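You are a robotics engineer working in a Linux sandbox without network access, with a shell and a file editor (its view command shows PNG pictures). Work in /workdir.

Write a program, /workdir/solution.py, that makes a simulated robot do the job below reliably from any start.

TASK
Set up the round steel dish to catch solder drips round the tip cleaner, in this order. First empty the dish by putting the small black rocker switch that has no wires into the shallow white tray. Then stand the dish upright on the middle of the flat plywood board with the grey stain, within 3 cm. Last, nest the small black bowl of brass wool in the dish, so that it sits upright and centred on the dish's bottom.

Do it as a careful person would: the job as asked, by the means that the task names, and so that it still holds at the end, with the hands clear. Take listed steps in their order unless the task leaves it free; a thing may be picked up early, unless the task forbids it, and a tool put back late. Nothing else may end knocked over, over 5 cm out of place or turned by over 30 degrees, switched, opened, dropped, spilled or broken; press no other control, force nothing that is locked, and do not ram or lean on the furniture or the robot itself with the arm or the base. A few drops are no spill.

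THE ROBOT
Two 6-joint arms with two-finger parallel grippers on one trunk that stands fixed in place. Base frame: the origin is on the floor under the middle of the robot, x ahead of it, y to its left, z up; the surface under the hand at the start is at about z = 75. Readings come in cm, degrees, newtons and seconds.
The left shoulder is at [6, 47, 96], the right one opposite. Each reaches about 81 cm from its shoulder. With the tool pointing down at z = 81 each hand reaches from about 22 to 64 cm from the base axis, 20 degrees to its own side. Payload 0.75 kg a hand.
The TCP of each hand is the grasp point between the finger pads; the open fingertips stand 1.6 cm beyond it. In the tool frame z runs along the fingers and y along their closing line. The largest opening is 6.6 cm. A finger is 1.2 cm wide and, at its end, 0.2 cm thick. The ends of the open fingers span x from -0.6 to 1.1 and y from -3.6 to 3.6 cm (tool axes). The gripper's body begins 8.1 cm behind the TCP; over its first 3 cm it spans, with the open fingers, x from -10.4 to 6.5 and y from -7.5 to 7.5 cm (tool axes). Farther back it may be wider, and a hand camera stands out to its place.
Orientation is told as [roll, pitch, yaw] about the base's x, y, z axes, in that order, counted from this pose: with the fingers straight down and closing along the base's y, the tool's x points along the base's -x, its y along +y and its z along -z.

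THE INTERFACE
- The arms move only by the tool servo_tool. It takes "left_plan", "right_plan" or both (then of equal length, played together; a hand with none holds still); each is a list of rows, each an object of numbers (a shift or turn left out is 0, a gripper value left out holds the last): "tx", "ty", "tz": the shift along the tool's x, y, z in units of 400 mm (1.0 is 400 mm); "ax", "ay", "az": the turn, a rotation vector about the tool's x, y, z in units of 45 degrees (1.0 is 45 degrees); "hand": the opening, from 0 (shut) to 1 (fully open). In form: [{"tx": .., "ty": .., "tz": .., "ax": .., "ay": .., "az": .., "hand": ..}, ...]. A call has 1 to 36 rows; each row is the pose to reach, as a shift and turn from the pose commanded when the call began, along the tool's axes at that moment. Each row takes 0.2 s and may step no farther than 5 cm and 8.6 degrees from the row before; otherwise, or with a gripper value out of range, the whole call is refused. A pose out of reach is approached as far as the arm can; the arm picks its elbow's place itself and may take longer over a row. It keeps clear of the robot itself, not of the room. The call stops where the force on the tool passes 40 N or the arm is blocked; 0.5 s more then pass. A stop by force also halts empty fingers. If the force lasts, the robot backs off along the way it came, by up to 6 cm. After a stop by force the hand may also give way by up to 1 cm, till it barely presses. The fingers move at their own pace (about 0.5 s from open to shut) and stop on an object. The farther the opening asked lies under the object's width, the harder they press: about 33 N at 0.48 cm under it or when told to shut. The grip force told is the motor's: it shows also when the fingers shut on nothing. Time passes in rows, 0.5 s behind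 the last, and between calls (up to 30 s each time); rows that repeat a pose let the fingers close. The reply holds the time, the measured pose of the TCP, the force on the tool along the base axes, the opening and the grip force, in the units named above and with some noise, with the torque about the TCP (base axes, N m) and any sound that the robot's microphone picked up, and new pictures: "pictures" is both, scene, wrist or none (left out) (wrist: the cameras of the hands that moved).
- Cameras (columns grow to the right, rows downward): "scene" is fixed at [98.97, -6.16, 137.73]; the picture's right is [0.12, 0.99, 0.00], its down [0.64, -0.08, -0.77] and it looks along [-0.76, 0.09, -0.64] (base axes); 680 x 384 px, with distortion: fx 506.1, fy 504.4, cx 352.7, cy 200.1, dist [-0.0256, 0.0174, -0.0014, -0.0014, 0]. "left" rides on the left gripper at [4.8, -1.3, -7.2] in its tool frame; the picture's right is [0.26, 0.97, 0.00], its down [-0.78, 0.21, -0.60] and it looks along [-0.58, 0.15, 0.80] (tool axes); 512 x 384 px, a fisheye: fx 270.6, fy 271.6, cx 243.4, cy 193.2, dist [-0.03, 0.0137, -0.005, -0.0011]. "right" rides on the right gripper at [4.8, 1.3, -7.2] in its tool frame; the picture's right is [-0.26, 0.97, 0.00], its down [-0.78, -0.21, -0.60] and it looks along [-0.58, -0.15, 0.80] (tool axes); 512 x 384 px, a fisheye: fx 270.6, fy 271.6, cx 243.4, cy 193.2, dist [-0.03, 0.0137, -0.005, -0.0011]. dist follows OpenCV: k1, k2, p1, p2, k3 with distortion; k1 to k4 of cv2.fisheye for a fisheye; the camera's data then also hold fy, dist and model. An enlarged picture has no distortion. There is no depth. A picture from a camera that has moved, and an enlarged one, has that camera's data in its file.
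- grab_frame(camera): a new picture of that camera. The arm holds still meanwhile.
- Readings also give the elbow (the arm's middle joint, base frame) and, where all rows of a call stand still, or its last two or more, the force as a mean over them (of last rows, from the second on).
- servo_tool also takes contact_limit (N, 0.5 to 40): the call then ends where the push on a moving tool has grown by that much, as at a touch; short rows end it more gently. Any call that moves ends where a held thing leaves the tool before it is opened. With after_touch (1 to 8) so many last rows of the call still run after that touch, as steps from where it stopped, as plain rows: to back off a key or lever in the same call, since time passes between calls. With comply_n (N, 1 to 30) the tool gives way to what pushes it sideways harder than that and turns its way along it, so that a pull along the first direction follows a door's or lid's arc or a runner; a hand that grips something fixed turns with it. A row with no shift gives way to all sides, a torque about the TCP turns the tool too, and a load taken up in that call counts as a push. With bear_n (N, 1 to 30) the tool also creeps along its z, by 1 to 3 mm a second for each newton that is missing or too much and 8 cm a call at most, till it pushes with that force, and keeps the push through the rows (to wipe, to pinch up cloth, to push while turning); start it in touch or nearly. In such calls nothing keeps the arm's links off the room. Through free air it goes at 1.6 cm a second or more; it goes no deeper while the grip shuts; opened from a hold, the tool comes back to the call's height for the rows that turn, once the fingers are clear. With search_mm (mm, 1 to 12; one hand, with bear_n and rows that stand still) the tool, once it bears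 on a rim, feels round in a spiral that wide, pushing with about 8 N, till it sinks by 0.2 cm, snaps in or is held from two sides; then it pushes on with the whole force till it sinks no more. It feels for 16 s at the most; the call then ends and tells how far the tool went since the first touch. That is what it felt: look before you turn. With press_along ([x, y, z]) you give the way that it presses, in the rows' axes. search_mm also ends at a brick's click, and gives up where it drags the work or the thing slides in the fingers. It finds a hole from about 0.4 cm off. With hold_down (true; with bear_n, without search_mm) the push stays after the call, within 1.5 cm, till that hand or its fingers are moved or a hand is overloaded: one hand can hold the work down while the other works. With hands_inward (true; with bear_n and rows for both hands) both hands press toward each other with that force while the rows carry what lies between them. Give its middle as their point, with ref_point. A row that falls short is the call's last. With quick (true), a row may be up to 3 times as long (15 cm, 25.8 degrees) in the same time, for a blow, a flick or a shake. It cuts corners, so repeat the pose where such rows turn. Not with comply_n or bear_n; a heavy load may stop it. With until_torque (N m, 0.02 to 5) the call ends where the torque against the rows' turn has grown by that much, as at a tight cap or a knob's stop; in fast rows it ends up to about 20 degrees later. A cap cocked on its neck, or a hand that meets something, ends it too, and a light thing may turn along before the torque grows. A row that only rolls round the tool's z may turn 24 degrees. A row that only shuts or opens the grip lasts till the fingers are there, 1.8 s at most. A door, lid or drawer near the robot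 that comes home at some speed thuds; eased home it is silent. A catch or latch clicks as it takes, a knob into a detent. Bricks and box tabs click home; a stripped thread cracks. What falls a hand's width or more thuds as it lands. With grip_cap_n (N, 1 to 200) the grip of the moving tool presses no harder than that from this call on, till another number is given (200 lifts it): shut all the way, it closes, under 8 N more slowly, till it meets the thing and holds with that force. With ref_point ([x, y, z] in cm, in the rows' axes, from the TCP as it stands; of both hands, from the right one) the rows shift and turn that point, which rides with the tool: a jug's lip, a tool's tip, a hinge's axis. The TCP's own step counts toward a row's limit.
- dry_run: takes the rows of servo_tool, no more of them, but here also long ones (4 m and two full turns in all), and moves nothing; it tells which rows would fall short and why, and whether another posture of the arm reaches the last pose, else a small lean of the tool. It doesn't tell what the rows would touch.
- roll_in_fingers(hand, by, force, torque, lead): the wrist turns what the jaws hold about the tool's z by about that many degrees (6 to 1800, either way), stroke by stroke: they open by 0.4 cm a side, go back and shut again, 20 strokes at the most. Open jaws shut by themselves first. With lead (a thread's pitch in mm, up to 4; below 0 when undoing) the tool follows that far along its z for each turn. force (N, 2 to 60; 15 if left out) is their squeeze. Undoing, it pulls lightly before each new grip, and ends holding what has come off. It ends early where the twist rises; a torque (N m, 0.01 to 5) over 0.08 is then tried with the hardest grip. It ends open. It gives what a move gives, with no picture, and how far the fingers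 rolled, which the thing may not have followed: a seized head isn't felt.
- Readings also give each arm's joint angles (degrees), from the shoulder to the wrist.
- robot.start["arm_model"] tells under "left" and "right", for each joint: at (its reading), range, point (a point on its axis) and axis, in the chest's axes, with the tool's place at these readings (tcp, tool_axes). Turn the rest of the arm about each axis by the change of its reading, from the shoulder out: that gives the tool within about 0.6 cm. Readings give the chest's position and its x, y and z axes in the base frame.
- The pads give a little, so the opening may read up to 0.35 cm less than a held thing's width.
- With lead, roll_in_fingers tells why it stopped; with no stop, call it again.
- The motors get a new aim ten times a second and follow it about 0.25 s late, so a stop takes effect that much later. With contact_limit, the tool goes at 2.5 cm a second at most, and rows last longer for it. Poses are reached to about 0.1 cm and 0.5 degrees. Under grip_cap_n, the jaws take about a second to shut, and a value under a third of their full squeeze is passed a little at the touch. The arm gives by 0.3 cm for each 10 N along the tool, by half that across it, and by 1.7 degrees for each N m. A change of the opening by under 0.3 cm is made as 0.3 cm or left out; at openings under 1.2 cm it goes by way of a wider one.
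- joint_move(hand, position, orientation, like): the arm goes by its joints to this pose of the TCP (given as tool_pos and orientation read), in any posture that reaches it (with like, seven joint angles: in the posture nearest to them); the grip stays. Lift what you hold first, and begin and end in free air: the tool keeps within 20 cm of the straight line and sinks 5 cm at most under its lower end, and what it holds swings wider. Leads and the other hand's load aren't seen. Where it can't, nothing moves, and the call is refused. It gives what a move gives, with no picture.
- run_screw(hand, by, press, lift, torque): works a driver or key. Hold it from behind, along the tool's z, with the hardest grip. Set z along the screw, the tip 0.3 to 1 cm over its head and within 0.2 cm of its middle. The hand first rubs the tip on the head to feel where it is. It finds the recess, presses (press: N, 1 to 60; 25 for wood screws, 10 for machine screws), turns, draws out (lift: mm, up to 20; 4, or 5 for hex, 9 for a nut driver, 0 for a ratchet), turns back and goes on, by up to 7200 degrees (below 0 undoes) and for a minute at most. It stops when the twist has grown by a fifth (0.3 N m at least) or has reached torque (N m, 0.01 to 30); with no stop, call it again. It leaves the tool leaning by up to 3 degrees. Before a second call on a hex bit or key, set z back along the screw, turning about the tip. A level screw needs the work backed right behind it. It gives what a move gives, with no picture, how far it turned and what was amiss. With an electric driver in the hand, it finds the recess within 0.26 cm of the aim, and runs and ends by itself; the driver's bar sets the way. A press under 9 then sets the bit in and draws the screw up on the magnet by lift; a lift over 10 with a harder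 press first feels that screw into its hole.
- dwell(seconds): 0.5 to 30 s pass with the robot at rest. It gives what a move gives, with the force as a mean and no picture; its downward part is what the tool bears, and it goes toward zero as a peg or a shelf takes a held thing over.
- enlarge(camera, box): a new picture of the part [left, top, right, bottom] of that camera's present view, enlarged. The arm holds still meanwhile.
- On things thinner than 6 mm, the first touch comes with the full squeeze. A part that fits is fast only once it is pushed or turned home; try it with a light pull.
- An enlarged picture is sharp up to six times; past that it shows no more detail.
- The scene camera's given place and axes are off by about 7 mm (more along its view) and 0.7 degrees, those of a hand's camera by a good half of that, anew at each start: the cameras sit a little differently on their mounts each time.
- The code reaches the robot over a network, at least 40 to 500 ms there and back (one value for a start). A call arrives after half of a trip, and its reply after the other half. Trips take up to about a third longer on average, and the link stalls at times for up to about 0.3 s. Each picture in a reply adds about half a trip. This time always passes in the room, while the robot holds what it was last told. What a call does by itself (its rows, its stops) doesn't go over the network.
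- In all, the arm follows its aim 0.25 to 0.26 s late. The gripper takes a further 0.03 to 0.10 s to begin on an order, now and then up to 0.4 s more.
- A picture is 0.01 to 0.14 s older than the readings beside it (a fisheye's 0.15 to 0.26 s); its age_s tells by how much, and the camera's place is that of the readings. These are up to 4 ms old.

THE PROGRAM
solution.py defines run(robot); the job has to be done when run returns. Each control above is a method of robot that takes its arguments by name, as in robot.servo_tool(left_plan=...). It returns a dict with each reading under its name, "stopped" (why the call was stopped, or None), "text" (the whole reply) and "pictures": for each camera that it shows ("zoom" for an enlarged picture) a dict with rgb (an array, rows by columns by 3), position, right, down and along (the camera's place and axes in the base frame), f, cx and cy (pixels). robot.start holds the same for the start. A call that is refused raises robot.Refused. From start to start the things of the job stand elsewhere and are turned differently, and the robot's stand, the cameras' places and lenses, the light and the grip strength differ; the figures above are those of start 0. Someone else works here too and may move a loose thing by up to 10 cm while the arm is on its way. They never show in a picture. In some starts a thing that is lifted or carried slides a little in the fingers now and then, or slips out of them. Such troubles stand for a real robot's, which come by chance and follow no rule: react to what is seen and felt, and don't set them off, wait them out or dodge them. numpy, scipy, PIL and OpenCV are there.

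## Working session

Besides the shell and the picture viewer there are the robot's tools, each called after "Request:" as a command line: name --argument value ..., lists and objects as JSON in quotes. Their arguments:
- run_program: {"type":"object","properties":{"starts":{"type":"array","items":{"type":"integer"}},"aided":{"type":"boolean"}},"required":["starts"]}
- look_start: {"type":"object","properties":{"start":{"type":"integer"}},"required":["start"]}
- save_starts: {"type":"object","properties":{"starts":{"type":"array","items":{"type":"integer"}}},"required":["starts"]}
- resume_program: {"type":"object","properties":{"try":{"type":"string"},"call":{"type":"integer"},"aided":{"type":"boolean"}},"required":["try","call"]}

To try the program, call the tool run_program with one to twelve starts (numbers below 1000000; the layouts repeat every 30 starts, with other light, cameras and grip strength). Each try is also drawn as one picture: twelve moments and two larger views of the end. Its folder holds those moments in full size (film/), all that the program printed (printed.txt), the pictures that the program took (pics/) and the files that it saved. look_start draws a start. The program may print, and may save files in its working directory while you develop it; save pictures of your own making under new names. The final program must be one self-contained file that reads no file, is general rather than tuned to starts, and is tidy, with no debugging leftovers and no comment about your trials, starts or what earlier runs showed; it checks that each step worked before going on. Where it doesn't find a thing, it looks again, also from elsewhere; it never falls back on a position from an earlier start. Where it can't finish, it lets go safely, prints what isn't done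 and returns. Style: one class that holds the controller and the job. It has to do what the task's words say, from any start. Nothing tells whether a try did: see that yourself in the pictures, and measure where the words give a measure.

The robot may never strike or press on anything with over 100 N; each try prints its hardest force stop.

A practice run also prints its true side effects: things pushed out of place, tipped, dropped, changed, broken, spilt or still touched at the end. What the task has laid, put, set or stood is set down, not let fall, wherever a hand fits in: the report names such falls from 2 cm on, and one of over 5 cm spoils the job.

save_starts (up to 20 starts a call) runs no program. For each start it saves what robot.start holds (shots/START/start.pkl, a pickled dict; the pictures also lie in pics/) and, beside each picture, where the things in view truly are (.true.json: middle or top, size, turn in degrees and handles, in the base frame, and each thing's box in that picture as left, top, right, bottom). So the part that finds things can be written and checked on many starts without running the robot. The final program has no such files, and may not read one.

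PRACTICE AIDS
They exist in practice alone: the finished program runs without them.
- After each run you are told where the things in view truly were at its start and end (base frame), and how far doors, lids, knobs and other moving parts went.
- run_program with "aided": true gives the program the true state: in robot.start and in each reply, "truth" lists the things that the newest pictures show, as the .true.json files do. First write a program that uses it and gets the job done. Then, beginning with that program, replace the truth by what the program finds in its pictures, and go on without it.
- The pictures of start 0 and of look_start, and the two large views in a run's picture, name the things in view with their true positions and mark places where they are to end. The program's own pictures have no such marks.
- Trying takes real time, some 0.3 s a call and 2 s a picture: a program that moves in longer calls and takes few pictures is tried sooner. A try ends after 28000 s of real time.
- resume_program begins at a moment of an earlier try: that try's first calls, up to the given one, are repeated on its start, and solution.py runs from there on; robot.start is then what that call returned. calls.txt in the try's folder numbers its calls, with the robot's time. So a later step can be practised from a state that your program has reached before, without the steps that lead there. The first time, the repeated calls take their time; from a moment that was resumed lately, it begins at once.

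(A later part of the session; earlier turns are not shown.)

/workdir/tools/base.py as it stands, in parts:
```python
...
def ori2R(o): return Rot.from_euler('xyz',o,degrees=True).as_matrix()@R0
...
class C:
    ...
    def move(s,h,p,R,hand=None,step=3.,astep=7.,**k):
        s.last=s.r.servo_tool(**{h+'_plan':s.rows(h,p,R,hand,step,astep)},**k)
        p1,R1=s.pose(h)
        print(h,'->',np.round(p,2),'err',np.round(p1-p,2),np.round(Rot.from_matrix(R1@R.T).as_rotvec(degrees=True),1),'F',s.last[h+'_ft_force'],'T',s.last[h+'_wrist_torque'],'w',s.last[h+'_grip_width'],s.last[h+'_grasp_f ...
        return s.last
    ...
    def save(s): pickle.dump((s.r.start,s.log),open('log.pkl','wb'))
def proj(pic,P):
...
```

```bash
cd /workdir; cat > tools/ident.py <<'E'
import sys; sys.path.insert(0,'tools')
from base import *
np.set_printoptions(linewidth=200,suppress=True,precision=2)
J=[0,1,3,4,5,6]
class Kin:
    def __init__(s,m,chest):
        s.at=np.array(m['at'])[J]; s.pt=np.array(m['point'])[J]+chest; s.ax=np.array(m['axis'])[J]; s.ax/=np.linalg.norm(s.ax,axis=1)[:,None]
        s.p=np.array(m['tcp'])+chest; s.R=Rot.from_matrix(np.array(m['tool_axes']).T).as_matrix()
    def fk(s,q):
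        R=np.eye(3); t=np.zeros(3); A=[];P=[]
        for a,p,d in zip(s.ax,s.pt,np.radians(q-s.at)):
            A.append(R@a); P.append(R@p+t)
            Q=cv2.Rodrigues(a*d)[0]; t=t+R@(p-Q@p); R=R@Q
        p=R@s.p+t; A=np.array(A)
        return p,R@s.R,np.vstack([np.cross(A,p-np.array(P)).T,A.T])*np.pi/180
    def ik(s,p,R,q):
        q=q.copy()
        for _ in range(20):
            p1,R1,Jm=s.fk(q); e=np.r_[p-p1,Rot.from_matrix(R@R1.T).as_rotvec()]
            q+=np.linalg.solve(Jm,e)
            if np.abs(e).max()<1e-6:break
        return q
if __name__=='__main__':
  import matplotlib
E
sed -i '$d' tools/ident.py; sed -i '$d' tools/ident.py
cat > /tmp/a.py <<'E'
import sys; sys.path.insert(0,'/workdir/tools')
from ident import *
for st in [0,1,2]:
  start,data=pickle.load(open(f'/workdir/runs/004_start{st}/ident.pkl','rb'))
  for h in data:
    K=Kin(start['arm_model'][h],np.array([0,0,96.])); qp=K.at
    D=[];M=[];E=[]
    for pc,Rc,step,hold,r in data[h]:
        q=np.array(r[h+'_joint angles'])[J]
        pm,Rm=np.array(r[h+'_tool_pos']),ori2R(r[h+'_orientation'])
        qm=K.ik(pm,Rm,q); qc=K.ik(pc,Rc,q)
        if st==0 and h=='left': print(step,hold,'q',q,'mv',np.round(qm-qp,1),'lag',qc-qm,'Fz',r[h+'_ft_force'][2])
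        D.append(qc-qm);M.append(qm-qp);E.append(np.r_[K.fk(q)[0]-pm,qm-q]); qp=qm
    D,M,E=map(np.array,(D,M,E))
    print(st,h,'fk err',E.mean(0),E.std(0))
    print('  +',np.array([D[M[:,j]>1,j].mean() for j in range(6)]),np.array([D[M[:,j]>1,j].std() for j in range(6)]))
    print('  -',np.array([D[M[:,j]<-1,j].mean() for j in range(6)]),np.array([D[M[:,j]<-1,j].std() for j in range(6)]))
E
python3 /tmp/a.py
```

```text
3.0 0 q [46.6 29.  87.2  2.8 45.1 -3.9] mv [ -5.1  12.8  13.1   2.7 -45.4 -55.5] lag [-0.28  0.92  0.12  0.26 -1.04 -0.58] Fz 5.6
0.3 0 q [46.5 29.8 87.2  3.  44.2 -4.2] mv [-0.1  0.8 -0.   0.4 -0.8 -0.4] lag [-0.16  0.62  0.47 -0.08 -1.11 -0.23] Fz 5.0
0.3 0 q [46.4 30.2 87.5  3.2 43.4 -4.4] mv [-0.2  0.4  0.4  0.1 -0.9 -0.1] lag [-0.01  0.82  0.37 -0.11 -1.12 -0.16] Fz 6.2
0.3 0 q [46.4 30.7 87.9  3.2 42.5 -4.4] mv [ 0.   0.5  0.3  0.  -0.8 -0.1] lag [-0.02  0.84  0.37 -0.1  -1.15 -0.17] Fz 5.2
0.3 0 q [46.4 31.3 88.1  3.2 41.8 -4.4] mv [-0.   0.5  0.3  0.1 -0.8 -0.1] lag [-0.01  0.89  0.38 -0.1  -1.2  -0.17] Fz 5.0
0.3 0 q [46.4 32.1 88.3  3.2 40.8 -4.4] mv [-0.   0.8  0.1  0.  -1.   0. ] lag [ 0.01  0.64  0.5  -0.07 -1.07 -0.27] Fz 6.3
3.0 2 q [38.4 43.  54.7 -2.4 66.3  6.8] mv [ -7.9  10.9 -33.6  -5.7  25.6  11.3] lag [-0.23  0.04  0.32 -0.26 -0.89  0.43] Fz 1.4
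3.0 6 q [43.6 29.  86.6  2.1 57.8 -7.5] mv [  5.2 -14.1  31.9   4.4  -8.5 -14.3] lag [-0.15 -2.21  0.95  0.12 -0.97 -0.47] Fz -3.1
3.0 0 q [ 35.   22.2  87.7   0.2  66.1 -24.2] mv [ -8.6  -6.7   1.   -1.9   8.3 -16.7] lag [-0.27 -1.7   0.51 -0.11 -0.43 -0.39] Fz -2.8
3.0 2 q [ 41.2  43.   57.6   6.2  54.9 -37.8] mv [  6.3  20.7 -30.    6.1 -11.3 -13.6] lag [ 0.17  0.66 -1.09  0.09 -0.42 -0.14] Fz 0.1
0.3 0 q [ 41.3  43.4  57.4   6.2  54.5 -37.8] mv [ 0.   0.5 -0.3  0.  -0.3 -0.1] lag [ 0.15  0.48 -0.17  0.13 -1.02 -0.18] Fz 0.4
0.3 0 q [ 41.3  43.8  57.4   6.3  53.4 -37.9] mv [ 0.   0.4  0.1  0.1 -1.1 -0.2] lag [ 0.11  0.4   0.35  0.11 -0.85 -0.15] Fz 6.1
0.3 0 q [ 41.3  44.1  57.7   6.4  52.9 -38. ] mv [ 0.   0.4  0.2  0.  -0.6 -0. ] lag [ 0.07  0.34  0.66  0.16 -1.09 -0.25] Fz 5.6
0.3 0 q [ 41.4  44.6  58.1   6.4  51.9 -38.1] mv [ 0.   0.3  0.6  0.1 -1.1 -0.1] lag [ 0.06  0.36  0.55  0.18 -0.86 -0.28] Fz 5.2
0.3 0 q [ 41.4  44.9  58.8   6.6  51.  -38.3] mv [ 0.   0.4  0.4  0.1 -0.7 -0.1] lag [ 0.05  0.34  0.63  0.17 -1.06 -0.28] Fz 5.6
3.0 6 q [ 32.7  30.   79.   -1.   57.8 -17. ] mv [ -8.6 -14.9  20.3  -7.5   6.7  21.3] lag [-0.29 -1.78  0.53 -0.25 -0.98  0.33] Fz -3.3
3.0 0 q [ 39.2  20.7  95.7   0.   64.  -13.8] mv [ 6.4 -9.4 16.9  1.   6.1  3.2] lag [ 0.39 -1.74  0.74 -0.13 -0.56  0.44] Fz -4.5
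3.0 2 q [ 35.1  34.2  63.8   0.1  72.4 -12.2] mv [ -4.1  13.6 -32.1   0.1   8.5   1.5] lag [-0.39  0.1   0.3  -0.15 -0.88 -0.03] Fz -3.6
3.0 6 q [ 43.2  14.8 101.    3.9  50.8 -27.7] mv [  8.  -19.4  37.3   3.9 -21.6 -15.5] lag [ 0.37 -1.39  0.66 -0.23 -1.26  0.09] Fz -0.9
0.3 0 q [ 43.3  14.8 101.6   3.9  49.8 -27.7] mv [ 0.2 -0.   0.5 -0.1 -1.   0.2] lag [ 0.18 -0.87  0.68 -0.07 -1.3  -0.15] Fz -0.2
0.3 0 q [ 43.3  14.8 102.3   3.9  48.5 -27.9] mv [-0.  -0.   0.8  0.2 -1.3 -0.3] lag [ 0.23 -0.36  0.46 -0.17 -1.06  0.01] Fz 3.0
0.3 0 q [ 43.4  14.8 102.6   4.   47.6 -27.9] mv [ 0.1  0.   0.3 -0.  -0.9 -0. ] lag [ 0.17  0.11  0.69 -0.09 -1.19 -0.07] Fz 4.2
0.3 0 q [ 43.4  14.9 103.    4.1  46.6 -28. ] mv [ 0.1  0.1  0.3  0.1 -0.9 -0.1] lag [ 0.1   0.57  0.85 -0.14 -1.27 -0.07] Fz 6.2
0.3 0 q [ 43.4  15.4 103.5   4.2  45.5 -28.1] mv [-0.   0.5  0.6  0.1 -1.1 -0.1] lag [ 0.1   0.64  0.69 -0.15 -1.18 -0.06] Fz 6.3
3.0 0 q [33.3 14.4 98.8 -4.4 52.3 16.1] mv [-10.1  -1.   -4.7  -8.7   6.7  44.2] lag [-0.22 -1.26  0.06 -0.35 -0.91  0.69] Fz -8.7
3.0 2 q [31.5 18.5 93.6 -3.1 54.1 23.4] mv [-1.9  4.1 -5.2  1.3  1.9  7.3] lag [-0.18  0.65 -0.06 -0.27 -0.88  0.37] Fz -1.7
3.0 6 q [ 39.4  15.1  99.3   5.3  48.9 -14.2] mv [  8.   -3.4   5.7   8.4  -5.2 -37.6] lag [ 0.35 -1.71  0.66  0.13 -1.05 -0.13] Fz -1.8
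3.0 0 q [ 38.4  42.5  56.5  -2.1  60.4 -14.1] mv [ -1.1  27.3 -42.7  -7.4  11.3   0.1] lag [-0.1   0.43 -0.95 -0.33 -0.03 -0.23] Fz -2.3
0.3 0 q [ 38.4  43.3  55.9  -2.2  60.5 -14.1] mv [-0.   0.8 -0.7 -0.1  0.2 -0. ] lag [-0.08 -0.17  0.47 -0.27 -1.14 -0.18] Fz -1.5
0.3 0 q [ 38.4  43.4  56.2  -2.3  59.4 -14.1] mv [-0.   0.   0.4 -0.1 -1.1 -0.1] lag [-0.07  0.06  0.72 -0.2  -0.96 -0.07] Fz 4.8
0.3 0 q [ 38.4  43.5  56.7  -2.3  58.6 -14.1] mv [-0.   0.2  0.4  0.1 -0.7 -0.1] lag [-0.06  0.14  0.99 -0.29 -1.21  0.08] Fz 4.9
0.3 0 q [ 38.4  44.1  57.   -2.3  58.  -14.1] mv [ 0.   0.6  0.3 -0.1 -0.7  0.1] lag [-0.08 -0.11  1.24 -0.23 -1.4   0.07] Fz 4.0
0.3 0 q [ 38.4  44.2  57.9  -2.4  56.8 -14. ] mv [-0.   0.1  1.   0.  -1.3  0. ] lag [-0.05  0.16  0.8  -0.29 -1.04  0.09] Fz 5.2
3.0 2 q [46.7 44.2 53.7 -2.7 68.1 23.5] mv [ 8.3  0.  -4.3 -0.4 11.3 37.7] lag [ 0.08 -1.47 -0.17 -0.01 -0.65  0.38] Fz -6.6
3.0 6 q [30.9 43.3 51.4  1.5 70.3  4.9] mv [-15.8  -1.   -2.2   4.2   2.1 -18.7] lag [-0.16 -1.07 -0.1  -0.15 -0.61 -0.17] Fz -5.9
3.0 0 q [32.9 43.6 54.7  1.2 74.2 -3.1] mv [ 2.   0.4  3.2 -0.2  4.  -7.9] lag [ 0.    0.44  0.13 -0.25 -0.03 -0.7 ] Fz 5.0
3.0 2 q [ 41.8  16.8 104.8  -1.7  45.9   9.5] mv [  8.9 -26.8  50.1  -2.9 -28.2  12.5] lag [ 0.15 -1.79  0.76 -0.11 -0.96  0.24] Fz -3.4
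0.3 0 q [ 41.8  16.8 105.3  -1.7  44.9   9.5] mv [-0.   0.   0.5 -0.  -1.1  0. ] lag [ 0.15 -1.22  0.7  -0.12 -0.87  0.27] Fz -1.1
0.3 0 q [ 42.   16.8 105.9  -1.8  43.9   9.8] mv [ 0.2 -0.   0.7 -0.1 -1.   0.3] lag [ 0.   -0.6   0.48 -0.1  -0.86  0.03] Fz 0.2
0.3 0 q [ 42.   16.8 106.4  -1.8  42.8   9.8] mv [-0.   0.   0.4  0.  -0.9 -0. ] lag [ 0.01 -0.    0.5  -0.15 -0.97  0.09] Fz 2.8
0.3 0 q [ 42.   16.8 106.7  -1.9  41.9   9.8] mv [-0.  -0.   0.4 -0.  -0.9 -0. ] lag [ 0.03  0.65  0.52 -0.18 -1.04  0.16] Fz 6.2
0.3 0 q [ 42.   17.4 107.1  -1.9  40.9   9.8] mv [ 0.   0.6  0.3 -0.1 -1.   0.1] lag [ 0.02  0.69  0.54 -0.15 -0.99  0.13] Fz 5.6
3.0 6 q [41.8 42.4 51.4 -0.5 67.3 16.4] mv [ -0.2  24.9 -55.5   1.4  26.3   6.6] lag [-0.24 -0.21  0.85 -0.04 -1.02  0.32] Fz -3.9
3.0 0 q [ 33.5  45.2  58.7   5.1  48.3 -23.9] mv [ -8.3   2.8   7.3   5.6 -19.  -40.2] lag [-0.35  0.11  0.91  0.44 -1.28 -0.68] Fz 6.3
3.0 2 q [33.  45.1 55.9 -0.6 72.5  7.6] mv [-0.5 -0.  -2.9 -5.8 24.3 31.4] lag [-0.4  -1.83  0.79 -0.13 -0.86 -0.02] Fz -5.3
3.0 6 q [45.1 39.1 61.2  0.2 74.7  5. ] mv [12.1 -6.   5.2  0.8  2.2 -2.6] lag [-0.03 -2.47  0.62  0.05 -0.42 -0.06] Fz -1.6
0.3 0 q [45.1 39.1 61.9  0.2 74.   4.9] mv [-0.  -0.   0.7  0.  -0.7 -0.1] lag [-0.01 -2.23  0.68  0.04 -0.71  0.06] Fz -1.1
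0.3 0 q [45.1 39.1 62.3  0.2 73.2  4.8] mv [ 0.   0.   0.4 -0.  -0.7 -0.1] lag [-0.06 -1.99  0.99  0.06 -0.97  0.11] Fz 0.4
0.3 0 q [45.1 39.1 63.3  0.2 72.2  4.8] mv [ 0.   0.   1.  -0.  -1.1  0. ] lag [-0.06 -1.73  0.69  0.07 -0.83  0.1 ] Fz -0.2
0.3 0 q [45.1 39.2 64.2  0.2 71.2  4.8] mv [-0.  -0.   0.9  0.1 -1.  -0.1] lag [-0.02 -1.43  0.44 -0.03 -0.77  0.17] Fz 0.8
0.3 0 q [45.1 39.2 64.6  0.2 70.3  4.8] mv [ 0.  -0.   0.4 -0.  -0.8  0.1] lag [-0.04 -1.12  0.64  0.02 -0.88  0.04] Fz 1.7
3.0 0 q [33.8 21.7 98.   0.7 55.9 -9.9] mv [-11.3 -17.4  33.3   0.4 -14.3 -14.7] lag [-0.45 -1.58  0.64  0.15 -0.94 -0.34] Fz -3.8
3.0 2 q [ 44.3  41.6  54.9  -1.9  57.3 -16.5] mv [ 10.5  19.9 -42.9  -2.5   1.2  -6.7] lag [ 0.12  0.66 -0.66  0.03 -0.51 -0.36] Fz -2.5
3.0 6 q [38.8 43.5 61.4  1.6 65.7  8.4] mv [-5.5  1.9  6.4  3.4  8.6 25. ] lag [-0.31  0.04  0.97  0.18 -1.22  0.08] Fz 1.7
3.0 0 q [42.2 -4.6 98.2  0.  87.2 42. ] mv [  3.4 -48.1  36.8  -1.6  21.4  33.4] lag [ 0.33 -1.71  1.    0.04  0.    0.53] Fz 3.7
0 left fk err [-0.01 -0.01  0.   -0.02  0.01 -0.   -0.01  0.   -0.  ] [0.02 0.03 0.03 0.03 0.04 0.06 0.05 0.07 0.06]
  + [ 0.16  0.34  0.66  0.05 -0.64  0.31] [0.17 0.35 0.27 0.21 0.36 0.21]
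  - [-0.27 -1.76 -0.06 -0.16 -0.97 -0.33] [0.09 0.32 0.61 0.14 0.2  0.24]
0 right fk err [-0.   -0.01  0.01  0.01  0.03 -0.02 -0.    0.    0.01] [0.02 0.03 0.03 0.04 0.05 0.06 0.04 0.06 0.06]
  + [ 0.08  0.23  0.68  0.13 -0.7   0.14] [0.21 0.28 0.34 0.22 0.39 0.29]
  - [-0.25 -1.73  0.09 -0.28 -1.09 -0.26] [0.14 0.36 0.52 0.2  0.23 0.37]
1 left fk err [-0.   -0.    0.01 -0.    0.02 -0.02 -0.01  0.01 -0.01] [0.02 0.03 0.03 0.03 0.04 0.07 0.05 0.06 0.06]
  + [ 0.1   0.43  0.05  0.1  -0.27  0.16] [0.14 0.41 0.58 0.21 0.35 0.26]
  - [-0.19 -1.64 -0.56 -0.1  -0.82 -0.24] [0.19 0.27 0.68 0.2  0.38 0.23]
1 right fk err [-0.02  0.01 -0.   -0.02  0.01 -0.02 -0.    0.   -0.02] [0.03 0.02 0.03 0.04 0.04 0.06 0.04 0.06 0.06]
  + [ 0.17  0.57  0.67  0.12 -0.72  0.3 ] [0.2  0.31 0.48 0.14 0.38 0.33]
  - [-0.21 -1.55 -0.29 -0.17 -1.01 -0.38] [0.18 0.41 0.54 0.34 0.28 0.25]
2 left fk err [ 0.01  0.    0.01  0.    0.    0.02  0.   -0.03  0.  ] [0.03 0.03 0.04 0.03 0.04 0.07 0.05 0.07 0.06]
  + [ 0.16  0.17  0.51  0.13 -0.57  0.33] [0.21 0.29 0.55 0.21 0.28 0.2 ]
  - [-0.17 -1.77 -0.45 -0.17 -0.85 -0.33] [0.09 0.48 0.34 0.16 0.23 0.22]
2 right fk err [ 0.01  0.    0.    0.01 -0.01  0.02 -0.    0.    0.02] [0.02 0.02 0.03 0.03 0.04 0.06 0.04 0.06 0.06]
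  + [ 0.1   0.39  0.59  0.03 -0.73  0.4 ] [0.13 0.26 0.37 0.11 0.37 0.35]
  - [-0.22 -1.38 -0.19 -0.32 -1.16 -0.11] [0.13 0.38 0.41 0.27 0.32 0.24]
```

```bash
cd /workdir; cat > /tmp/a.py <<'E'
import sys; sys.path.insert(0,'/workdir/tools')
from ident import *
for st in [0,1,2]:
  start,data=pickle.load(open(f'/workdir/runs/004_start{st}/ident.pkl','rb'))
  for h in data:
    K=Kin(start['arm_model'][h],np.array([0,0,96.])); qp=K.at
    D=[];M=[];T=[];Q=[];H=[]
    for pc,Rc,step,hold,r in data[h]:
        q=np.array(r[h+'_joint angles'])[J]
        pm,Rm=np.array(r[h+'_tool_pos']),ori2R(r[h+'_orientation'])
        qm=K.ik(pm,Rm,q); qc=K.ik(pc,Rc,q)
        Jm=K.fk(qm)[2]*180/np.pi
        tau=Jm.T@np.r_[np.array(r[h+'_ft_force'])/100,r[h+'_wrist_torque']]
        if st==0 and h=='left': print(step,hold,'mv',np.round(qm-qp,1),'lag',qc-qm,'tau',tau)
        D.append(qc-qm);M.append(qm-qp);T.append(tau);Q.append(qm);H.append(hold); qp=qm
    D,M,T,Q,H=map(np.array,(D,M,T,Q,H))
    out=[]
    for j in range(6):
        A=np.c_[T[:,j],np.ones(len(T))]; c=np.linalg.lstsq(A,D[:,j],rcond=None)[0]
        out.append(f'{c[0]:.2f}t{c[1]:+.2f} ({(A@c-D[:,j]).std():.2f})')
    print(st,h,' | '.join(out), T.max(0),T.min(0))
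E
python3 /tmp/a.py
```

```text
3.0 0 mv [ -5.1  12.8  13.1   2.7 -45.4 -55.5] lag [-0.28  0.92  0.12  0.26 -1.04 -0.58] tau [ 0.41 -2.89 -2.4   0.06 -0.54 -0.06]
0.3 0 mv [-0.1  0.8 -0.   0.4 -0.8 -0.4] lag [-0.16  0.62  0.47 -0.08 -1.11 -0.23] tau [ 0.92 -2.53 -2.01  0.22 -0.37 -0.02]
0.3 0 mv [-0.2  0.4  0.4  0.1 -0.9 -0.1] lag [-0.01  0.82  0.37 -0.11 -1.12 -0.16] tau [ 0.23 -3.23 -2.53  0.03 -0.54 -0.05]
0.3 0 mv [ 0.   0.5  0.3  0.  -0.8 -0.1] lag [-0.02  0.84  0.37 -0.1  -1.15 -0.17] tau [ 0.8  -2.77 -2.42  0.21 -0.58 -0.02]
0.3 0 mv [-0.   0.5  0.3  0.1 -0.8 -0.1] lag [-0.01  0.89  0.38 -0.1  -1.2  -0.17] tau [-0.17 -2.48 -1.77 -0.11 -0.26 -0.08]
0.3 0 mv [-0.   0.8  0.1  0.  -1.   0. ] lag [ 0.01  0.64  0.5  -0.07 -1.07 -0.27] tau [ 0.23 -3.32 -2.55  0.03 -0.54 -0.03]
3.0 2 mv [ -7.9  10.9 -33.6  -5.7  25.6  11.3] lag [-0.23  0.04  0.32 -0.26 -0.89  0.43] tau [ 0.33 -0.05  1.99  0.18  2.02 -0.02]
3.0 6 mv [  5.2 -14.1  31.9   4.4  -8.5 -14.3] lag [-0.15 -2.21  0.95  0.12 -0.97 -0.47] tau [-0.49 -0.1  -5.52 -0.09 -3.7   0.03]
3.0 0 mv [ -8.6  -6.7   1.   -1.9   8.3 -16.7] lag [-0.27 -1.7   0.51 -0.11 -0.43 -0.39] tau [ 0.35  0.19 -4.99  0.29 -3.9   0.06]
3.0 2 mv [  6.3  20.7 -30.    6.1 -11.3 -13.6] lag [ 0.17  0.66 -1.09  0.09 -0.42 -0.14] tau [ 0.11  1.57  5.78 -0.22  4.54 -0.02]
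0.3 0 mv [ 0.   0.5 -0.3  0.  -0.3 -0.1] lag [ 0.15  0.48 -0.17  0.13 -1.02 -0.18] tau [-0.    1.06  4.26 -0.19  3.4  -0.  ]
0.3 0 mv [ 0.   0.4  0.1  0.1 -1.1 -0.2] lag [ 0.11  0.4   0.35  0.11 -0.85 -0.15] tau [-0.42 -3.69 -2.68 -0.08 -0.72 -0.01]
0.3 0 mv [ 0.   0.4  0.2  0.  -0.6 -0. ] lag [ 0.07  0.34  0.66  0.16 -1.09 -0.25] tau [-0.2  -3.36 -2.36 -0.02 -0.57 -0.05]
0.3 0 mv [ 0.   0.3  0.6  0.1 -1.1 -0.1] lag [ 0.06  0.36  0.55  0.18 -0.86 -0.28] tau [-0.2  -3.19 -2.42 -0.02 -0.69 -0.01]
0.3 0 mv [ 0.   0.4  0.4  0.1 -0.7 -0.1] lag [ 0.05  0.34  0.63  0.17 -1.06 -0.28] tau [-0.47 -3.56 -2.85 -0.05 -0.93 -0.01]
3.0 6 mv [ -8.6 -14.9  20.3  -7.5   6.7  21.3] lag [-0.29 -1.78  0.53 -0.25 -0.98  0.33] tau [ 0.56  0.2  -5.09  0.21 -4.07  0.03]
3.0 0 mv [ 6.4 -9.4 16.9  1.   6.1  3.2] lag [ 0.39 -1.74  0.74 -0.13 -0.56  0.44] tau [-0.64  0.35 -5.   -0.37 -3.83 -0.05]
3.0 2 mv [ -4.1  13.6 -32.1   0.1   8.5   1.5] lag [-0.39  0.1   0.3  -0.15 -0.88 -0.03] tau [ 0.09  2.19  6.24  0.06  4.23 -0.03]
3.0 6 mv [  8.  -19.4  37.3   3.9 -21.6 -15.5] lag [ 0.37 -1.39  0.66 -0.23 -1.26  0.09] tau [-0.55 -0.16 -5.07 -0.11 -3.04 -0.01]
0.3 0 mv [ 0.2 -0.   0.5 -0.1 -1.   0.2] lag [ 0.18 -0.87  0.68 -0.07 -1.3  -0.15] tau [-0.44 -0.31 -4.03 -0.12 -2.3  -0.03]
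0.3 0 mv [-0.  -0.   0.8  0.2 -1.3 -0.3] lag [ 0.23 -0.36  0.46 -0.17 -1.06  0.01] tau [-0.34 -1.51 -3.48 -0.1  -1.5  -0.02]
0.3 0 mv [ 0.1  0.   0.3 -0.  -0.9 -0. ] lag [ 0.17  0.11  0.69 -0.09 -1.19 -0.07] tau [-0.36 -1.88 -2.93 -0.13 -1.01 -0.04]
0.3 0 mv [ 0.1  0.1  0.3  0.1 -0.9 -0.1] lag [ 0.1   0.57  0.85 -0.14 -1.27 -0.07] tau [ 0.32 -2.6  -2.16  0.07 -0.31 -0.04]
0.3 0 mv [-0.   0.5  0.6  0.1 -1.1 -0.1] lag [ 0.1   0.64  0.69 -0.15 -1.18 -0.06] tau [ 0.25 -2.64 -2.31  0.05 -0.36 -0.05]
3.0 0 mv [-10.1  -1.   -4.7  -8.7   6.7  44.2] lag [-0.22 -1.26  0.06 -0.35 -0.91  0.69] tau [0.07 3.69 2.32 0.17 0.01 0.02]
3.0 2 mv [-1.9  4.1 -5.2  1.3  1.9  7.3] lag [-0.18  0.65 -0.06 -0.27 -0.88  0.37] tau [0.1  1.19 5.12 0.21 2.87 0.03]
3.0 6 mv [  8.   -3.4   5.7   8.4  -5.2 -37.6] lag [ 0.35 -1.71  0.66  0.13 -1.05 -0.13] tau [-1.    0.4  -4.94 -0.26 -3.16 -0.04]
3.0 0 mv [ -1.1  27.3 -42.7  -7.4  11.3   0.1] lag [-0.1   0.43 -0.95 -0.33 -0.03 -0.23] tau [0.75 2.45 6.24 0.42 4.42 0.09]
0.3 0 mv [-0.   0.8 -0.7 -0.1  0.2 -0. ] lag [-0.08 -0.17  0.47 -0.27 -1.14 -0.18] tau [0.06 2.54 6.36 0.22 4.79 0.09]
0.3 0 mv [-0.   0.   0.4 -0.1 -1.1 -0.1] lag [-0.07  0.06  0.72 -0.2  -0.96 -0.07] tau [ 0.28 -2.57 -1.21  0.14  0.16  0.02]
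0.3 0 mv [-0.   0.2  0.4  0.1 -0.7 -0.1] lag [-0.06  0.14  0.99 -0.29 -1.21  0.08] tau [ 0.41 -2.87 -2.25  0.14 -0.63  0.  ]
0.3 0 mv [ 0.   0.6  0.3 -0.1 -0.7  0.1] lag [-0.08 -0.11  1.24 -0.23 -1.4   0.07] tau [ 0.19 -1.98 -0.57  0.1   0.47 -0.  ]
0.3 0 mv [-0.   0.1  1.   0.  -1.3  0. ] lag [-0.05  0.16  0.8  -0.29 -1.04  0.09] tau [-0.87 -3.05 -2.14 -0.2  -0.46  0.02]
3.0 2 mv [ 8.3  0.  -4.3 -0.4 11.3 37.7] lag [ 0.08 -1.47 -0.17 -0.01 -0.65  0.38] tau [-0.43  4.09  3.63 -0.06  1.39 -0.01]
3.0 6 mv [-15.8  -1.   -2.2   4.2   2.1 -18.7] lag [-0.16 -1.07 -0.1  -0.15 -0.61 -0.17] tau [0.68 3.73 4.42 0.08 2.36 0.01]
3.0 0 mv [ 2.   0.4  3.2 -0.2  4.  -7.9] lag [ 0.    0.44  0.13 -0.25 -0.03 -0.7 ] tau [-0.36 -3.25 -2.19  0.01 -0.66  0.08]
3.0 2 mv [  8.9 -26.8  50.1  -2.9 -28.2  12.5] lag [ 0.15 -1.79  0.76 -0.11 -0.96  0.24] tau [-0.2   0.32 -5.05 -0.09 -3.07  0.  ]
0.3 0 mv [-0.   0.   0.5 -0.  -1.1  0. ] lag [ 0.15 -1.22  0.7  -0.12 -0.87  0.27] tau [-0.02 -0.34 -4.19  0.05 -2.29  0.03]
0.3 0 mv [ 0.2 -0.   0.7 -0.1 -1.   0.3] lag [ 0.   -0.6   0.48 -0.1  -0.86  0.03] tau [-0.33 -0.68 -3.46 -0.09 -1.72  0.  ]
0.3 0 mv [-0.   0.   0.4  0.  -0.9 -0. ] lag [ 0.01 -0.    0.5  -0.15 -0.97  0.09] tau [-0.46 -1.67 -3.56 -0.09 -1.46  0.05]
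0.3 0 mv [-0.  -0.   0.4 -0.  -0.9 -0. ] lag [ 0.03  0.65  0.52 -0.18 -1.04  0.16] tau [-0.29 -2.66 -2.42 -0.05 -0.47  0.04]
0.3 0 mv [ 0.   0.6  0.3 -0.1 -1.   0.1] lag [ 0.02  0.69  0.54 -0.15 -0.99  0.13] tau [-0.59 -2.3  -1.86 -0.12 -0.23  0.04]
3.0 6 mv [ -0.2  24.9 -55.5   1.4  26.3   6.6] lag [-0.24 -0.21  0.85 -0.04 -1.02  0.32] tau [ 0.33  2.79  6.6   0.04  4.91 -0.07]
3.0 0 mv [ -8.3   2.8   7.3   5.6 -19.  -40.2] lag [-0.35  0.11  0.91  0.44 -1.28 -0.68] tau [ 0.6  -3.89 -2.7   0.15 -0.67 -0.05]
3.0 2 mv [-0.5 -0.  -2.9 -5.8 24.3 31.4] lag [-0.4  -1.83  0.79 -0.13 -0.86 -0.02] tau [ 0.64  3.71  4.34  0.31  2.1  -0.01]
3.0 6 mv [12.1 -6.   5.2  0.8  2.2 -2.6] lag [-0.03 -2.47  0.62  0.05 -0.42 -0.06] tau [-0.3  -0.7  -5.97 -0.21 -5.09 -0.01]
0.3 0 mv [-0.  -0.   0.7  0.  -0.7 -0.1] lag [-0.01 -2.23  0.68  0.04 -0.71  0.06] tau [ 0.01 -0.62 -5.81 -0.13 -4.68 -0.01]
0.3 0 mv [ 0.   0.   0.4 -0.  -0.7 -0.1] lag [-0.06 -1.99  0.99  0.06 -0.97  0.11] tau [ 0.5  -1.22 -5.26  0.17 -3.88  0.08]
0.3 0 mv [ 0.   0.   1.  -0.  -1.1  0. ] lag [-0.06 -1.73  0.69  0.07 -0.83  0.1 ] tau [-0.07 -0.85 -4.54 -0.07 -3.39  0.03]
0.3 0 mv [-0.  -0.   0.9  0.1 -1.  -0.1] lag [-0.02 -1.43  0.44 -0.03 -0.77  0.17] tau [ 0.22 -1.51 -5.13 -0.01 -3.55 -0.03]
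0.3 0 mv [ 0.  -0.   0.4 -0.  -0.8  0.1] lag [-0.04 -1.12  0.64  0.02 -0.88  0.04] tau [ 0.74 -1.79 -4.38  0.14 -2.79 -0.04]
3.0 0 mv [-11.3 -17.4  33.3   0.4 -14.3 -14.7] lag [-0.45 -1.58  0.64  0.15 -0.94 -0.34] tau [ 0.51  0.33 -4.85  0.13 -3.21 -0.04]
3.0 2 mv [ 10.5  19.9 -42.9  -2.5   1.2  -6.7] lag [ 0.12  0.66 -0.66  0.03 -0.51 -0.36] tau [-1.09  2.06  6.07 -0.09  4.47  0.1 ]
3.0 6 mv [-5.5  1.9  6.4  3.4  8.6 25. ] lag [-0.31  0.04  0.97  0.18 -1.22  0.08] tau [ 0.54 -0.32  1.87  0.04  1.6  -0.04]
3.0 0 mv [  3.4 -48.1  36.8  -1.6  21.4  33.4] lag [ 0.33 -1.71  1.    0.04  0.    0.53] tau [-0.15 -0.33 -4.42 -0.16 -3.05 -0.04]
0 left -0.25t-0.02 (0.15) | -0.20t-0.56 (0.93) | -0.07t+0.38 (0.36) | -0.29t-0.06 (0.16) | 0.00t-0.91 (0.31) | -0.32t-0.03 (0.28) [0.92 4.09 6.6  0.42 4.91 0.1 ] [-1.09 -3.89 -5.97 -0.37 -5.09 -0.08]
0 right -0.17t-0.07 (0.18) | -0.19t-0.50 (0.81) | -0.07t+0.50 (0.35) | -0.30t-0.04 (0.24) | 0.01t-1.00 (0.32) | 2.44t-0.06 (0.29) [1.63 3.63 6.31 0.4  4.58 0.08] [-0.69 -3.98 -5.53 -0.26 -3.85 -0.1 ]
1 left -0.19t-0.09 (0.17) | -0.15t-0.49 (0.85) | -0.09t-0.03 (0.47) | -0.66t+0.06 (0.19) | 0.00t-0.70 (0.42) | 0.48t-0.17 (0.27) [0.48 4.08 6.29 0.29 4.54 0.11] [-0.87 -3.97 -5.81 -0.35 -4.91 -0.1 ]
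1 right -0.25t-0.05 (0.19) | -0.12t-0.25 (0.88) | -0.09t+0.35 (0.42) | -0.48t+0.00 (0.28) | 0.02t-0.94 (0.33) | 4.30t-0.05 (0.41) [0.73 4.28 7.57 0.32 5.51 0.08] [-1.04 -3.94 -5.93 -0.25 -4.23 -0.1 ]
2 left -0.27t-0.03 (0.14) | -0.15t-0.56 (0.87) | -0.10t+0.09 (0.31) | -0.33t+0.02 (0.26) | 0.04t-0.76 (0.26) | 0.91t-0.04 (0.36) [0.91 4.42 7.45 0.29 5.11 0.1 ] [-1.36 -4.11 -6.37 -0.39 -4.75 -0.13]
2 right -0.20t-0.02 (0.13) | -0.14t-0.21 (0.79) | -0.08t+0.38 (0.37) | -0.61t-0.17 (0.23) | 0.02t-1.07 (0.36) | 2.00t+0.24 (0.38) [1.24 4.46 6.93 0.28 4.91 0.08] [-1.09 -3.62 -5.67 -0.32 -3.75 -0.1 ]
```

```bash
cd /workdir; cat > tools/fing.py <<'E'
import sys; sys.path.insert(0,'/workdir/tools')
from base import *
from scipy.optimize import least_squares
np.set_printoptions(linewidth=200,suppress=True,precision=3)
def toolcam(pic,rd,h):
    p=np.array(rd[h+'_tool_pos']); R=ori2R(rd[h+'_orientation'])
    q=dict(pic); q['position']=R.T@(pic['position']-p)
    for k in('right','down','along'): q[k]=R.T@pic[k]
    return q
def ray(pic,uv):
    a=(uv[0]-pic['cx'])/pic['f']; b=(uv[1]-pic['cy'])/pic.get('fy',pic['f'])
    return a*pic['right']+b*pic['down']+pic['along']
if __name__=='__main__':
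    start,log=pickle.load(open('runs/003_start0/log.pkl','rb'))
    for h in ['left','right']:
        A=[]
        for i in range(20):
            s=pickle.load(open(f'shots/{i}/start.pkl','rb')); q=toolcam(s['pictures'][h],s,h); A.append(np.r_[q['position'],q['right'],q['down'],q['along']])
        print(np.round(np.mean(A,0),4).tolist(),np.std(A,0))
    for k,h,pts in [(0,'left',[(118,210,-1),(115,245,-1),(355,268,1),(339,296,1),(0,220,-1),(512,375,1),(0,452,-1),(392,512,1)]),(1,'right',[(1015-680,210,1),(1018-680,246,1),(781-680,271,-1),(797-680,299,-1)])]:
        pic=toolcam(log[k][2]['pictures']['zoom'],start,h)
        for u,v,sg in pts:
            d=ray(pic,(u,v)); print(h,u,v,'y=3.3:',pic['position']+d*(sg*3.3-pic['position'][1])/d[1],'z=1.6',pic['position']+d*(1.6-pic['position'][2])/d[2])
E
python3 tools/fing.py
```

```text
[4.8065, -1.2455, -7.2004, 0.2561, 0.9667, 0.0003, -0.7756, 0.2057, -0.5968, -0.5769, 0.1525, 0.8024] [0.018 0.017 0.016 0.001 0.    0.001 0.001 0.001 0.001 0.001 0.001 0.001]
[4.7279, 1.3302, -7.3628, -0.2557, 0.9667, 0.0, -0.7756, -0.2052, -0.597, -0.5771, -0.1527, 0.8023] [0.016 0.016 0.017 0.001 0.    0.001 0.001 0.001 0.001 0.001 0.001 0.001]
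left 118 210 y=3.3: [ 0.364 -3.3    3.163] z=1.6 [ 1.037 -2.989  1.6  ]
left 115 245 y=3.3: [-0.852 -3.3    3.189] z=1.6 [ 0.016 -2.985  1.6  ]
left 355 268 y=3.3: [1.422 3.3   0.762] z=1.6 [1.064 3.779 1.6  ]
left 339 296 y=3.3: [0.506 3.3   0.769] z=1.6 [0.056 3.774 1.6  ]
left 0 220 y=3.3: [ 2.71  -3.3   -3.373] z=1.6 [-0.036 -5.98   1.6  ]
left 512 375 y=3.3: [ 2.562  3.3   -4.049] z=1.6 [-1.496 11.471  1.6  ]
left 0 452 y=3.3: [-0.87  -3.3   -4.152] z=1.6 [-11.639  -7.194   1.6  ]
left 392 512 y=3.3: [-0.597  3.3   -4.418] z=1.6 [-12.355  13.164   1.6  ]
right 335 210 y=3.3: [0.671 3.3   3.398] z=1.6 [1.346 2.977 1.6  ]
right 338 246 y=3.3: [-0.608  3.3    3.515] z=1.6 [0.328 2.959 1.6  ]
right 101 271 y=3.3: [ 1.622 -3.3    0.788] z=1.6 [ 1.314 -3.765  1.6  ]
right 117 299 y=3.3: [ 0.721 -3.3    0.796] z=1.6 [ 0.327 -3.76   1.6  ]
```

```bash
cd /workdir; cat > /tmp/a.py <<'E'
import sys; sys.path.insert(0,'/workdir/tools')
from fing import *
for run in ['002','003']:
  start,log=pickle.load(open(f'runs/{run}_start0/log.pkl','rb'))
  for tag,cam,r,last in log:
    if cam in('left','right'):
        q=toolcam(r['pictures'][cam],last,cam); print(tag,cam,q['position'],q['along'],list(r.keys()))
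E
python3 /tmp/a.py
python3 - <<'E'
from PIL import Image
import numpy as np
S=Image.new('RGB',(1600,1200))
for i in range(12):
    for k,h in enumerate(['left','right']):
        im=Image.open(f'/workdir/shots/{i}/pics/000_{h}.png').crop((80,80,420,240) if h=='left' else (70,80,410,240)).resize((400,188),Image.LANCZOS)
        n=2*i+k; S.paste(im,((n%4)*400,(n//4)*200))
S.save('/workdir/view/a.png')
E
```

```text
dish1 left [ 4.808 -1.253 -7.212] [-0.577  0.154  0.802] ['stopped', 'text', 'taken', 'truth', 'pictures']
dish2 left [ 4.797 -1.245 -7.194] [-0.577  0.153  0.802] ['stopped', 'text', 'taken', 'truth', 'pictures']
bowl1 right [ 4.652  1.316 -7.408] [-0.576 -0.152  0.803] ['stopped', 'text', 'taken', 'truth', 'pictures']
bowl2 right [ 4.753  1.335 -7.334] [-0.577 -0.153  0.802] ['stopped', 'text', 'taken', 'truth', 'pictures']
bowl3 right [ 4.718  1.322 -7.379] [-0.577 -0.152  0.802] ['stopped', 'text', 'taken', 'truth', 'pictures']
shut left [ 4.781 -1.243 -7.204] [-0.577  0.152  0.802] ['stopped', 'text', 'taken', 'truth', 'pictures']
3.5 left [ 4.816 -1.242 -7.187] [-0.577  0.152  0.802] ['stopped', 'text', 'taken', 'truth', 'pictures']
```

View /workdir/view/a.png

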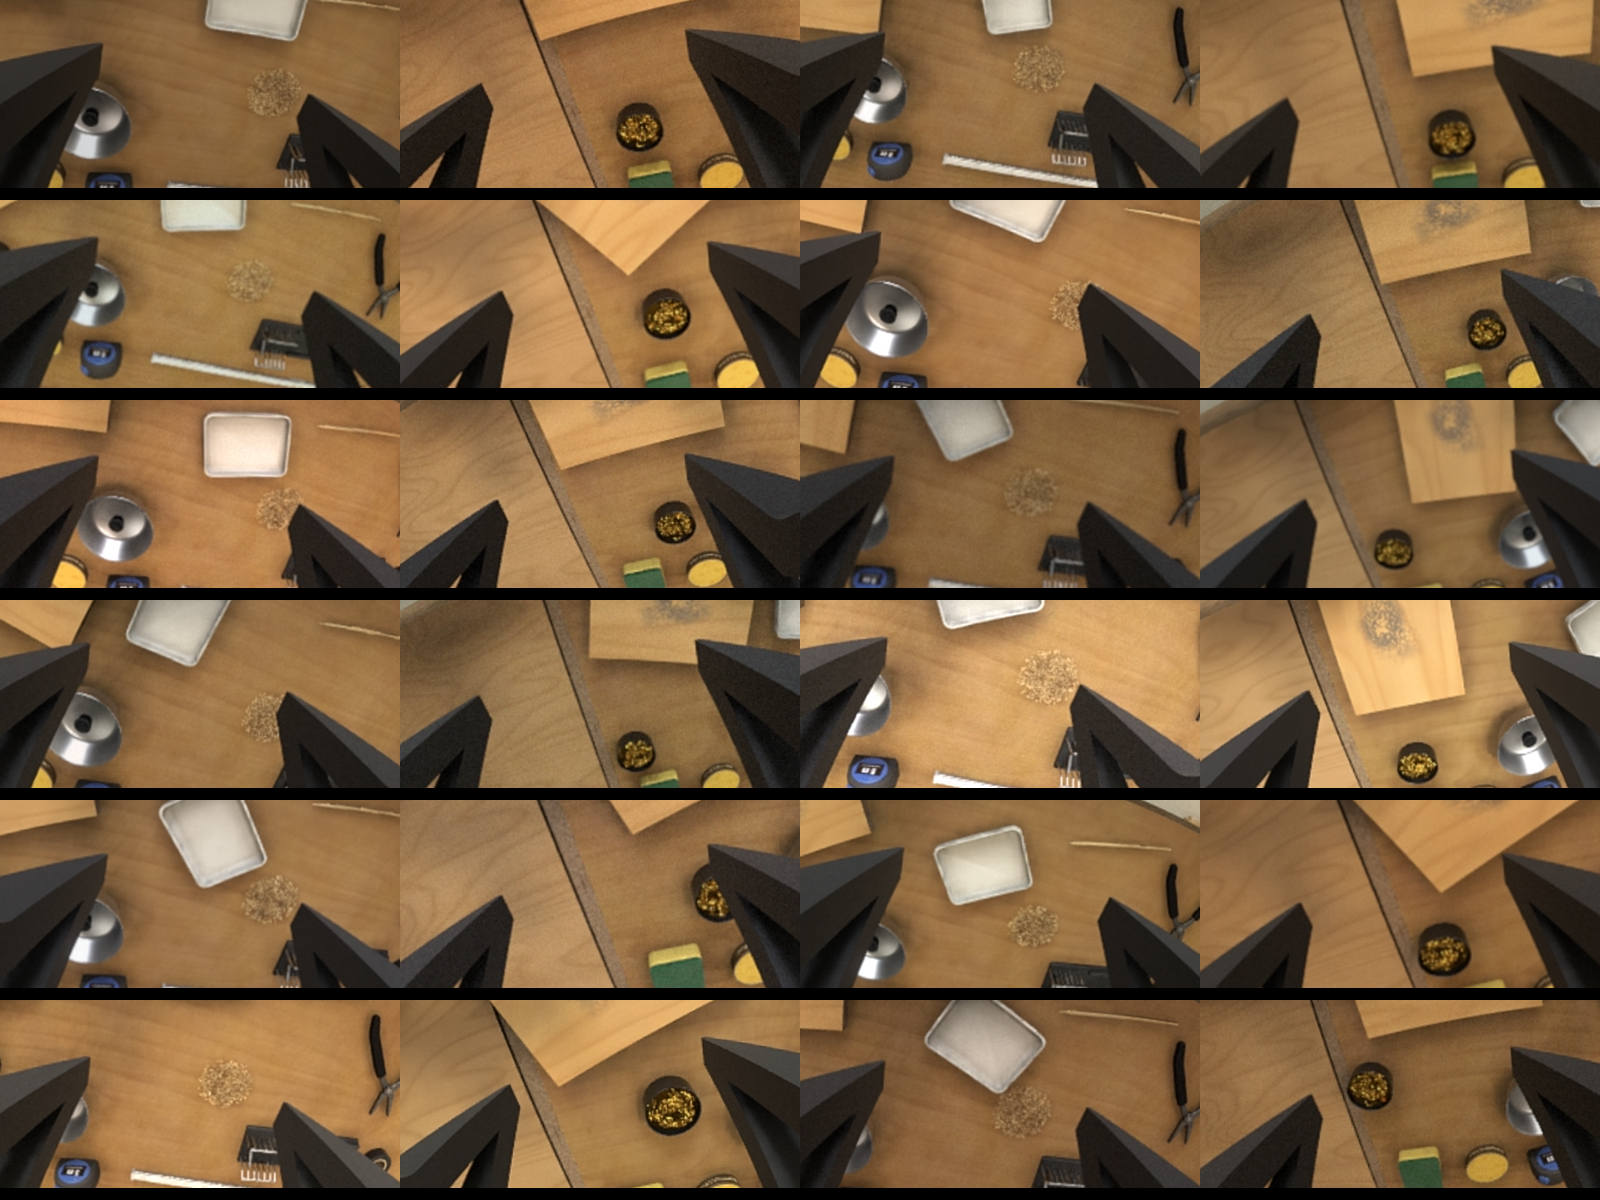

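```bash
cd /workdir; cat > tools/fingfit.py <<'E'
import sys; sys.path.insert(0,'/workdir/tools')
from fing import *
def nominal(pic,h):
    sg=1 if h=='right' else -1
    q=dict(pic); q['position']=np.array([4.8,1.3*sg,-7.2])
    Rm=Rot.from_matrix(np.array([[-.2559*sg,.9667,0],[-.7756,-.2054*sg,-.5969],[-.577,-.1526*sg,.8024]]).T).as_matrix()
    q['right'],q['down'],q['along']=Rm.T
    return q
def nudged(c,x):
    q=dict(c); q['position']=c['position']+x[:3]; Q=Rot.from_rotvec(x[3:],degrees=True).as_matrix()
    for k in('right','down','along'): q[k]=Q@c[k]
    return q
def model(V,w=6.6):
    V=V.reshape(-1,3); P=[];T=[]
    for sg in(1,-1):
        W=(V+[0,(w-6.6)/2,0])*[1,sg,1]
        for a,b,n,lo,hi in[(0,1,14,0,.93),(2,3,5,.25,.75),(4,5,16,.06,1)]:
            t=np.linspace(lo,hi,n)[:,None]; P.append(W[a]+t*(W[b]-W[a])); T.append(np.tile((W[b]-W[a])*sg,(n,1)))
    return np.vstack(P),np.vstack(T)
def normals(c,P,T):
    u=proj(c,P); t=proj(c,P+1e-3*T)-u; t/=np.linalg.norm(t,axis=1)[:,None]
    return u,np.c_[-t[:,1],t[:,0]]
def samp(im,uv): return cv2.remap(im,uv[...,0].astype('f4'),uv[...,1].astype('f4'),cv2.INTER_LINEAR,borderMode=cv2.BORDER_REPLICATE)
def edges(im,u,n,w):
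    s=np.arange(-w-1,w+1.01,.25); pr=samp(im,u[:,None]+s[None,:,None]*n[:,None])
    d=pr[:,8:]-pr[:,:-8]; k=d.argmax(1); 
    wt=np.clip(d-0.6*d.max(1)[:,None],0,None)*(np.abs(np.arange(d.shape[1])-k[:,None])<=6)+1e-9
    return u+n*((wt*s[4:-4]).sum(1)/wt.sum(1))[:,None], d.max(1)
V=np.array([[2.2,5.0,-2.0],[0.95,3.5,1.6],[.95,3.4,1.6],[-.1,3.4,1.6],[-.1,3.4,1.6],[-1.6,3.7,-3.]]).ravel()
D=[]
for i in range(20):
    s=pickle.load(open(f'shots/{i}/start.pkl','rb'))
    for h in['left','right']:
        D.append((nominal(s['pictures'][h],h),cv2.GaussianBlur(s['pictures'][h]['rgb'][...,0].astype('f4'),(0,0),.7),s[h+'_grip_width']))
X=np.zeros((len(D),6))
if __name__=='__main__':
  P,T=model(V)
  g=np.stack(np.meshgrid(*[np.arange(-.8,.81,.1)]*3),-1).reshape(-1,3)
  for k,(c,im,w) in enumerate(D):
    u,n=normals(c,P,T); U=proj(c,P[None]-g[:,None])
    sc=(np.log(samp(im,U+3*n)+10)-np.log(samp(im,U-3*n)+10)).mean(1); X[k,:3]=g[sc.argmax()]
    if k<4: print(X[k],sc.max(),sc.min())
  for wd in[14,8,4,3]:
    P,T=model(V); E=[]
    for (c,im,w),x in zip(D,X):
        u,n=normals(nudged(c,x),P,T); e,st=edges(im,u,n,wd); E.append((e,n,st>12))
    V0=V.copy()
    def res(z):
        P,_=model(z[:18]); Xs=z[18:].reshape(-1,6)
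        r=[((proj(nudged(c,x),P)-e)*n).sum(1)*ok for (c,im,w),x,(e,n,ok) in zip(D,Xs,E)]
        Vv=z[:18].reshape(-1,3)
        return np.r_[np.concatenate(r)/.3,(Xs/[.25,.25,.25,.3,.3,.3]).ravel()*.5,(z[:18]-V0)/1.,(Vv[:,2]-V0[2::3])[[0,1,4,5]]*100,(Vv[2:4,0]-V0[[6,9]])*100,Xs.mean(0)*100]
    o=least_squares(res,np.r_[V,X.ravel()],loss='cauchy' if wd<10 else 'soft_l1',max_nfev=15); V=o.x[:18]; X=o.x[18:].reshape(-1,6)
    print(wd,np.median(np.abs(o.fun[:len(D)*70]))*.3,'\n',V.reshape(-1,3),X.mean(0),X.std(0))
  print(X[0::2].mean(0),X[1::2].mean(0)); print(X[:8])
  np.savez('view/fing.npz',V=V,X=X)
  P,T=model(V); out=[]
  for k in range(4):
    c=D[k][0]; im=cv2.resize(c['rgb'],None,fx=2,fy=2)
    for u in proj(nudged(c,X[k]),P): cv2.circle(im,tuple(int(a) for a in u*2+1),2,(0,255,0),-1)
    out.append(im[150:700,50:950])
  cv2.imwrite('view/a.png',np.vstack([np.hstack(out[:2]),np.hstack(out[2:])])[...,::-1])
E
time python3 tools/fingfit.py
```

```text
[-0.1 -0.3  0.1  0.   0.   0. ] 0.6363161 -0.0838604
[-0.5  0.4 -0.   0.   0.   0. ] 0.7410269 -0.091886625
[-0.3  0.3  0.1  0.   0.   0. ] 0.6866255 -0.0891776
[-0.   0.4  0.1  0.   0.   0. ] 0.73524 -0.06519891
14 0.1838908540157128 
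 [[ 1.772  5.17  -1.984]
 [ 1.037  3.647  1.59 ]
 [ 0.952  3.288  1.64 ]
 [-0.099  3.293  1.626]
 [ 0.046  3.294  1.601]
 [-1.564  3.726 -3.   ]] [ 0.194  0.032 -0.03  -0.013 -0.     0.008] [0.339 0.277 0.355 0.051 0.023 0.076]
8 0.09479988536113661 
 [[ 1.751  5.082 -1.985]
 [ 1.021  3.581  1.59 ]
 [ 0.952  3.315  1.682]
 [-0.099  3.298  1.647]
 [ 0.013  3.313  1.602]
 [-1.613  3.751 -3.001]] [ 0.193  0.029 -0.025 -0.044  0.     0.023] [0.341 0.275 0.332 0.132 0.067 0.164]
4 0.06583980551863407 
 [[ 1.771  5.018 -1.985]
 [ 1.027  3.57   1.591]
 [ 0.952  3.302  1.709]
 [-0.099  3.28   1.666]
 [ 0.014  3.295  1.602]
 [-1.609  3.732 -3.001]] [ 0.17   0.019  0.032 -0.1    0.    -0.008] [0.33  0.259 0.339 0.219 0.226 0.218]
3 0.06532983670459747 
 [[ 1.738  4.535 -1.985]
 [ 0.992  3.094  1.59 ]
 [ 0.952  3.099  1.13 ]
 [-0.099  3.075  1.086]
 [ 0.356  3.04   1.602]
 [-1.266  3.475 -3.001]] [-0.     0.017 -0.    -0.105 -0.    -0.009] [0.307 0.255 0.319 0.24  0.242 0.239]
[ 0.025  0.098 -0.035 -0.142  0.011 -0.108] [-0.025 -0.064  0.035 -0.068 -0.011  0.091]
[[-0.203 -0.19   0.258 -0.239 -0.251  0.181]
 [-0.64   0.24   0.016 -0.596  0.3   -0.041]
 [-0.43   0.337  0.206 -0.375 -0.113 -0.067]
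 [-0.155  0.225  0.256 -0.307 -0.062  0.118]
 [-0.487 -0.086  0.595 -0.052 -0.268  0.16 ]
 [-0.147 -0.206  0.135  0.198 -0.094 -0.136]
 [-0.368  0.466  0.145 -0.331 -0.161 -0.409]
 [ 0.829 -0.036 -0.174 -0.222  0.075 -0.075]]
real	0m30.420s
user	0m39.761s
sys	0m0.302s
```

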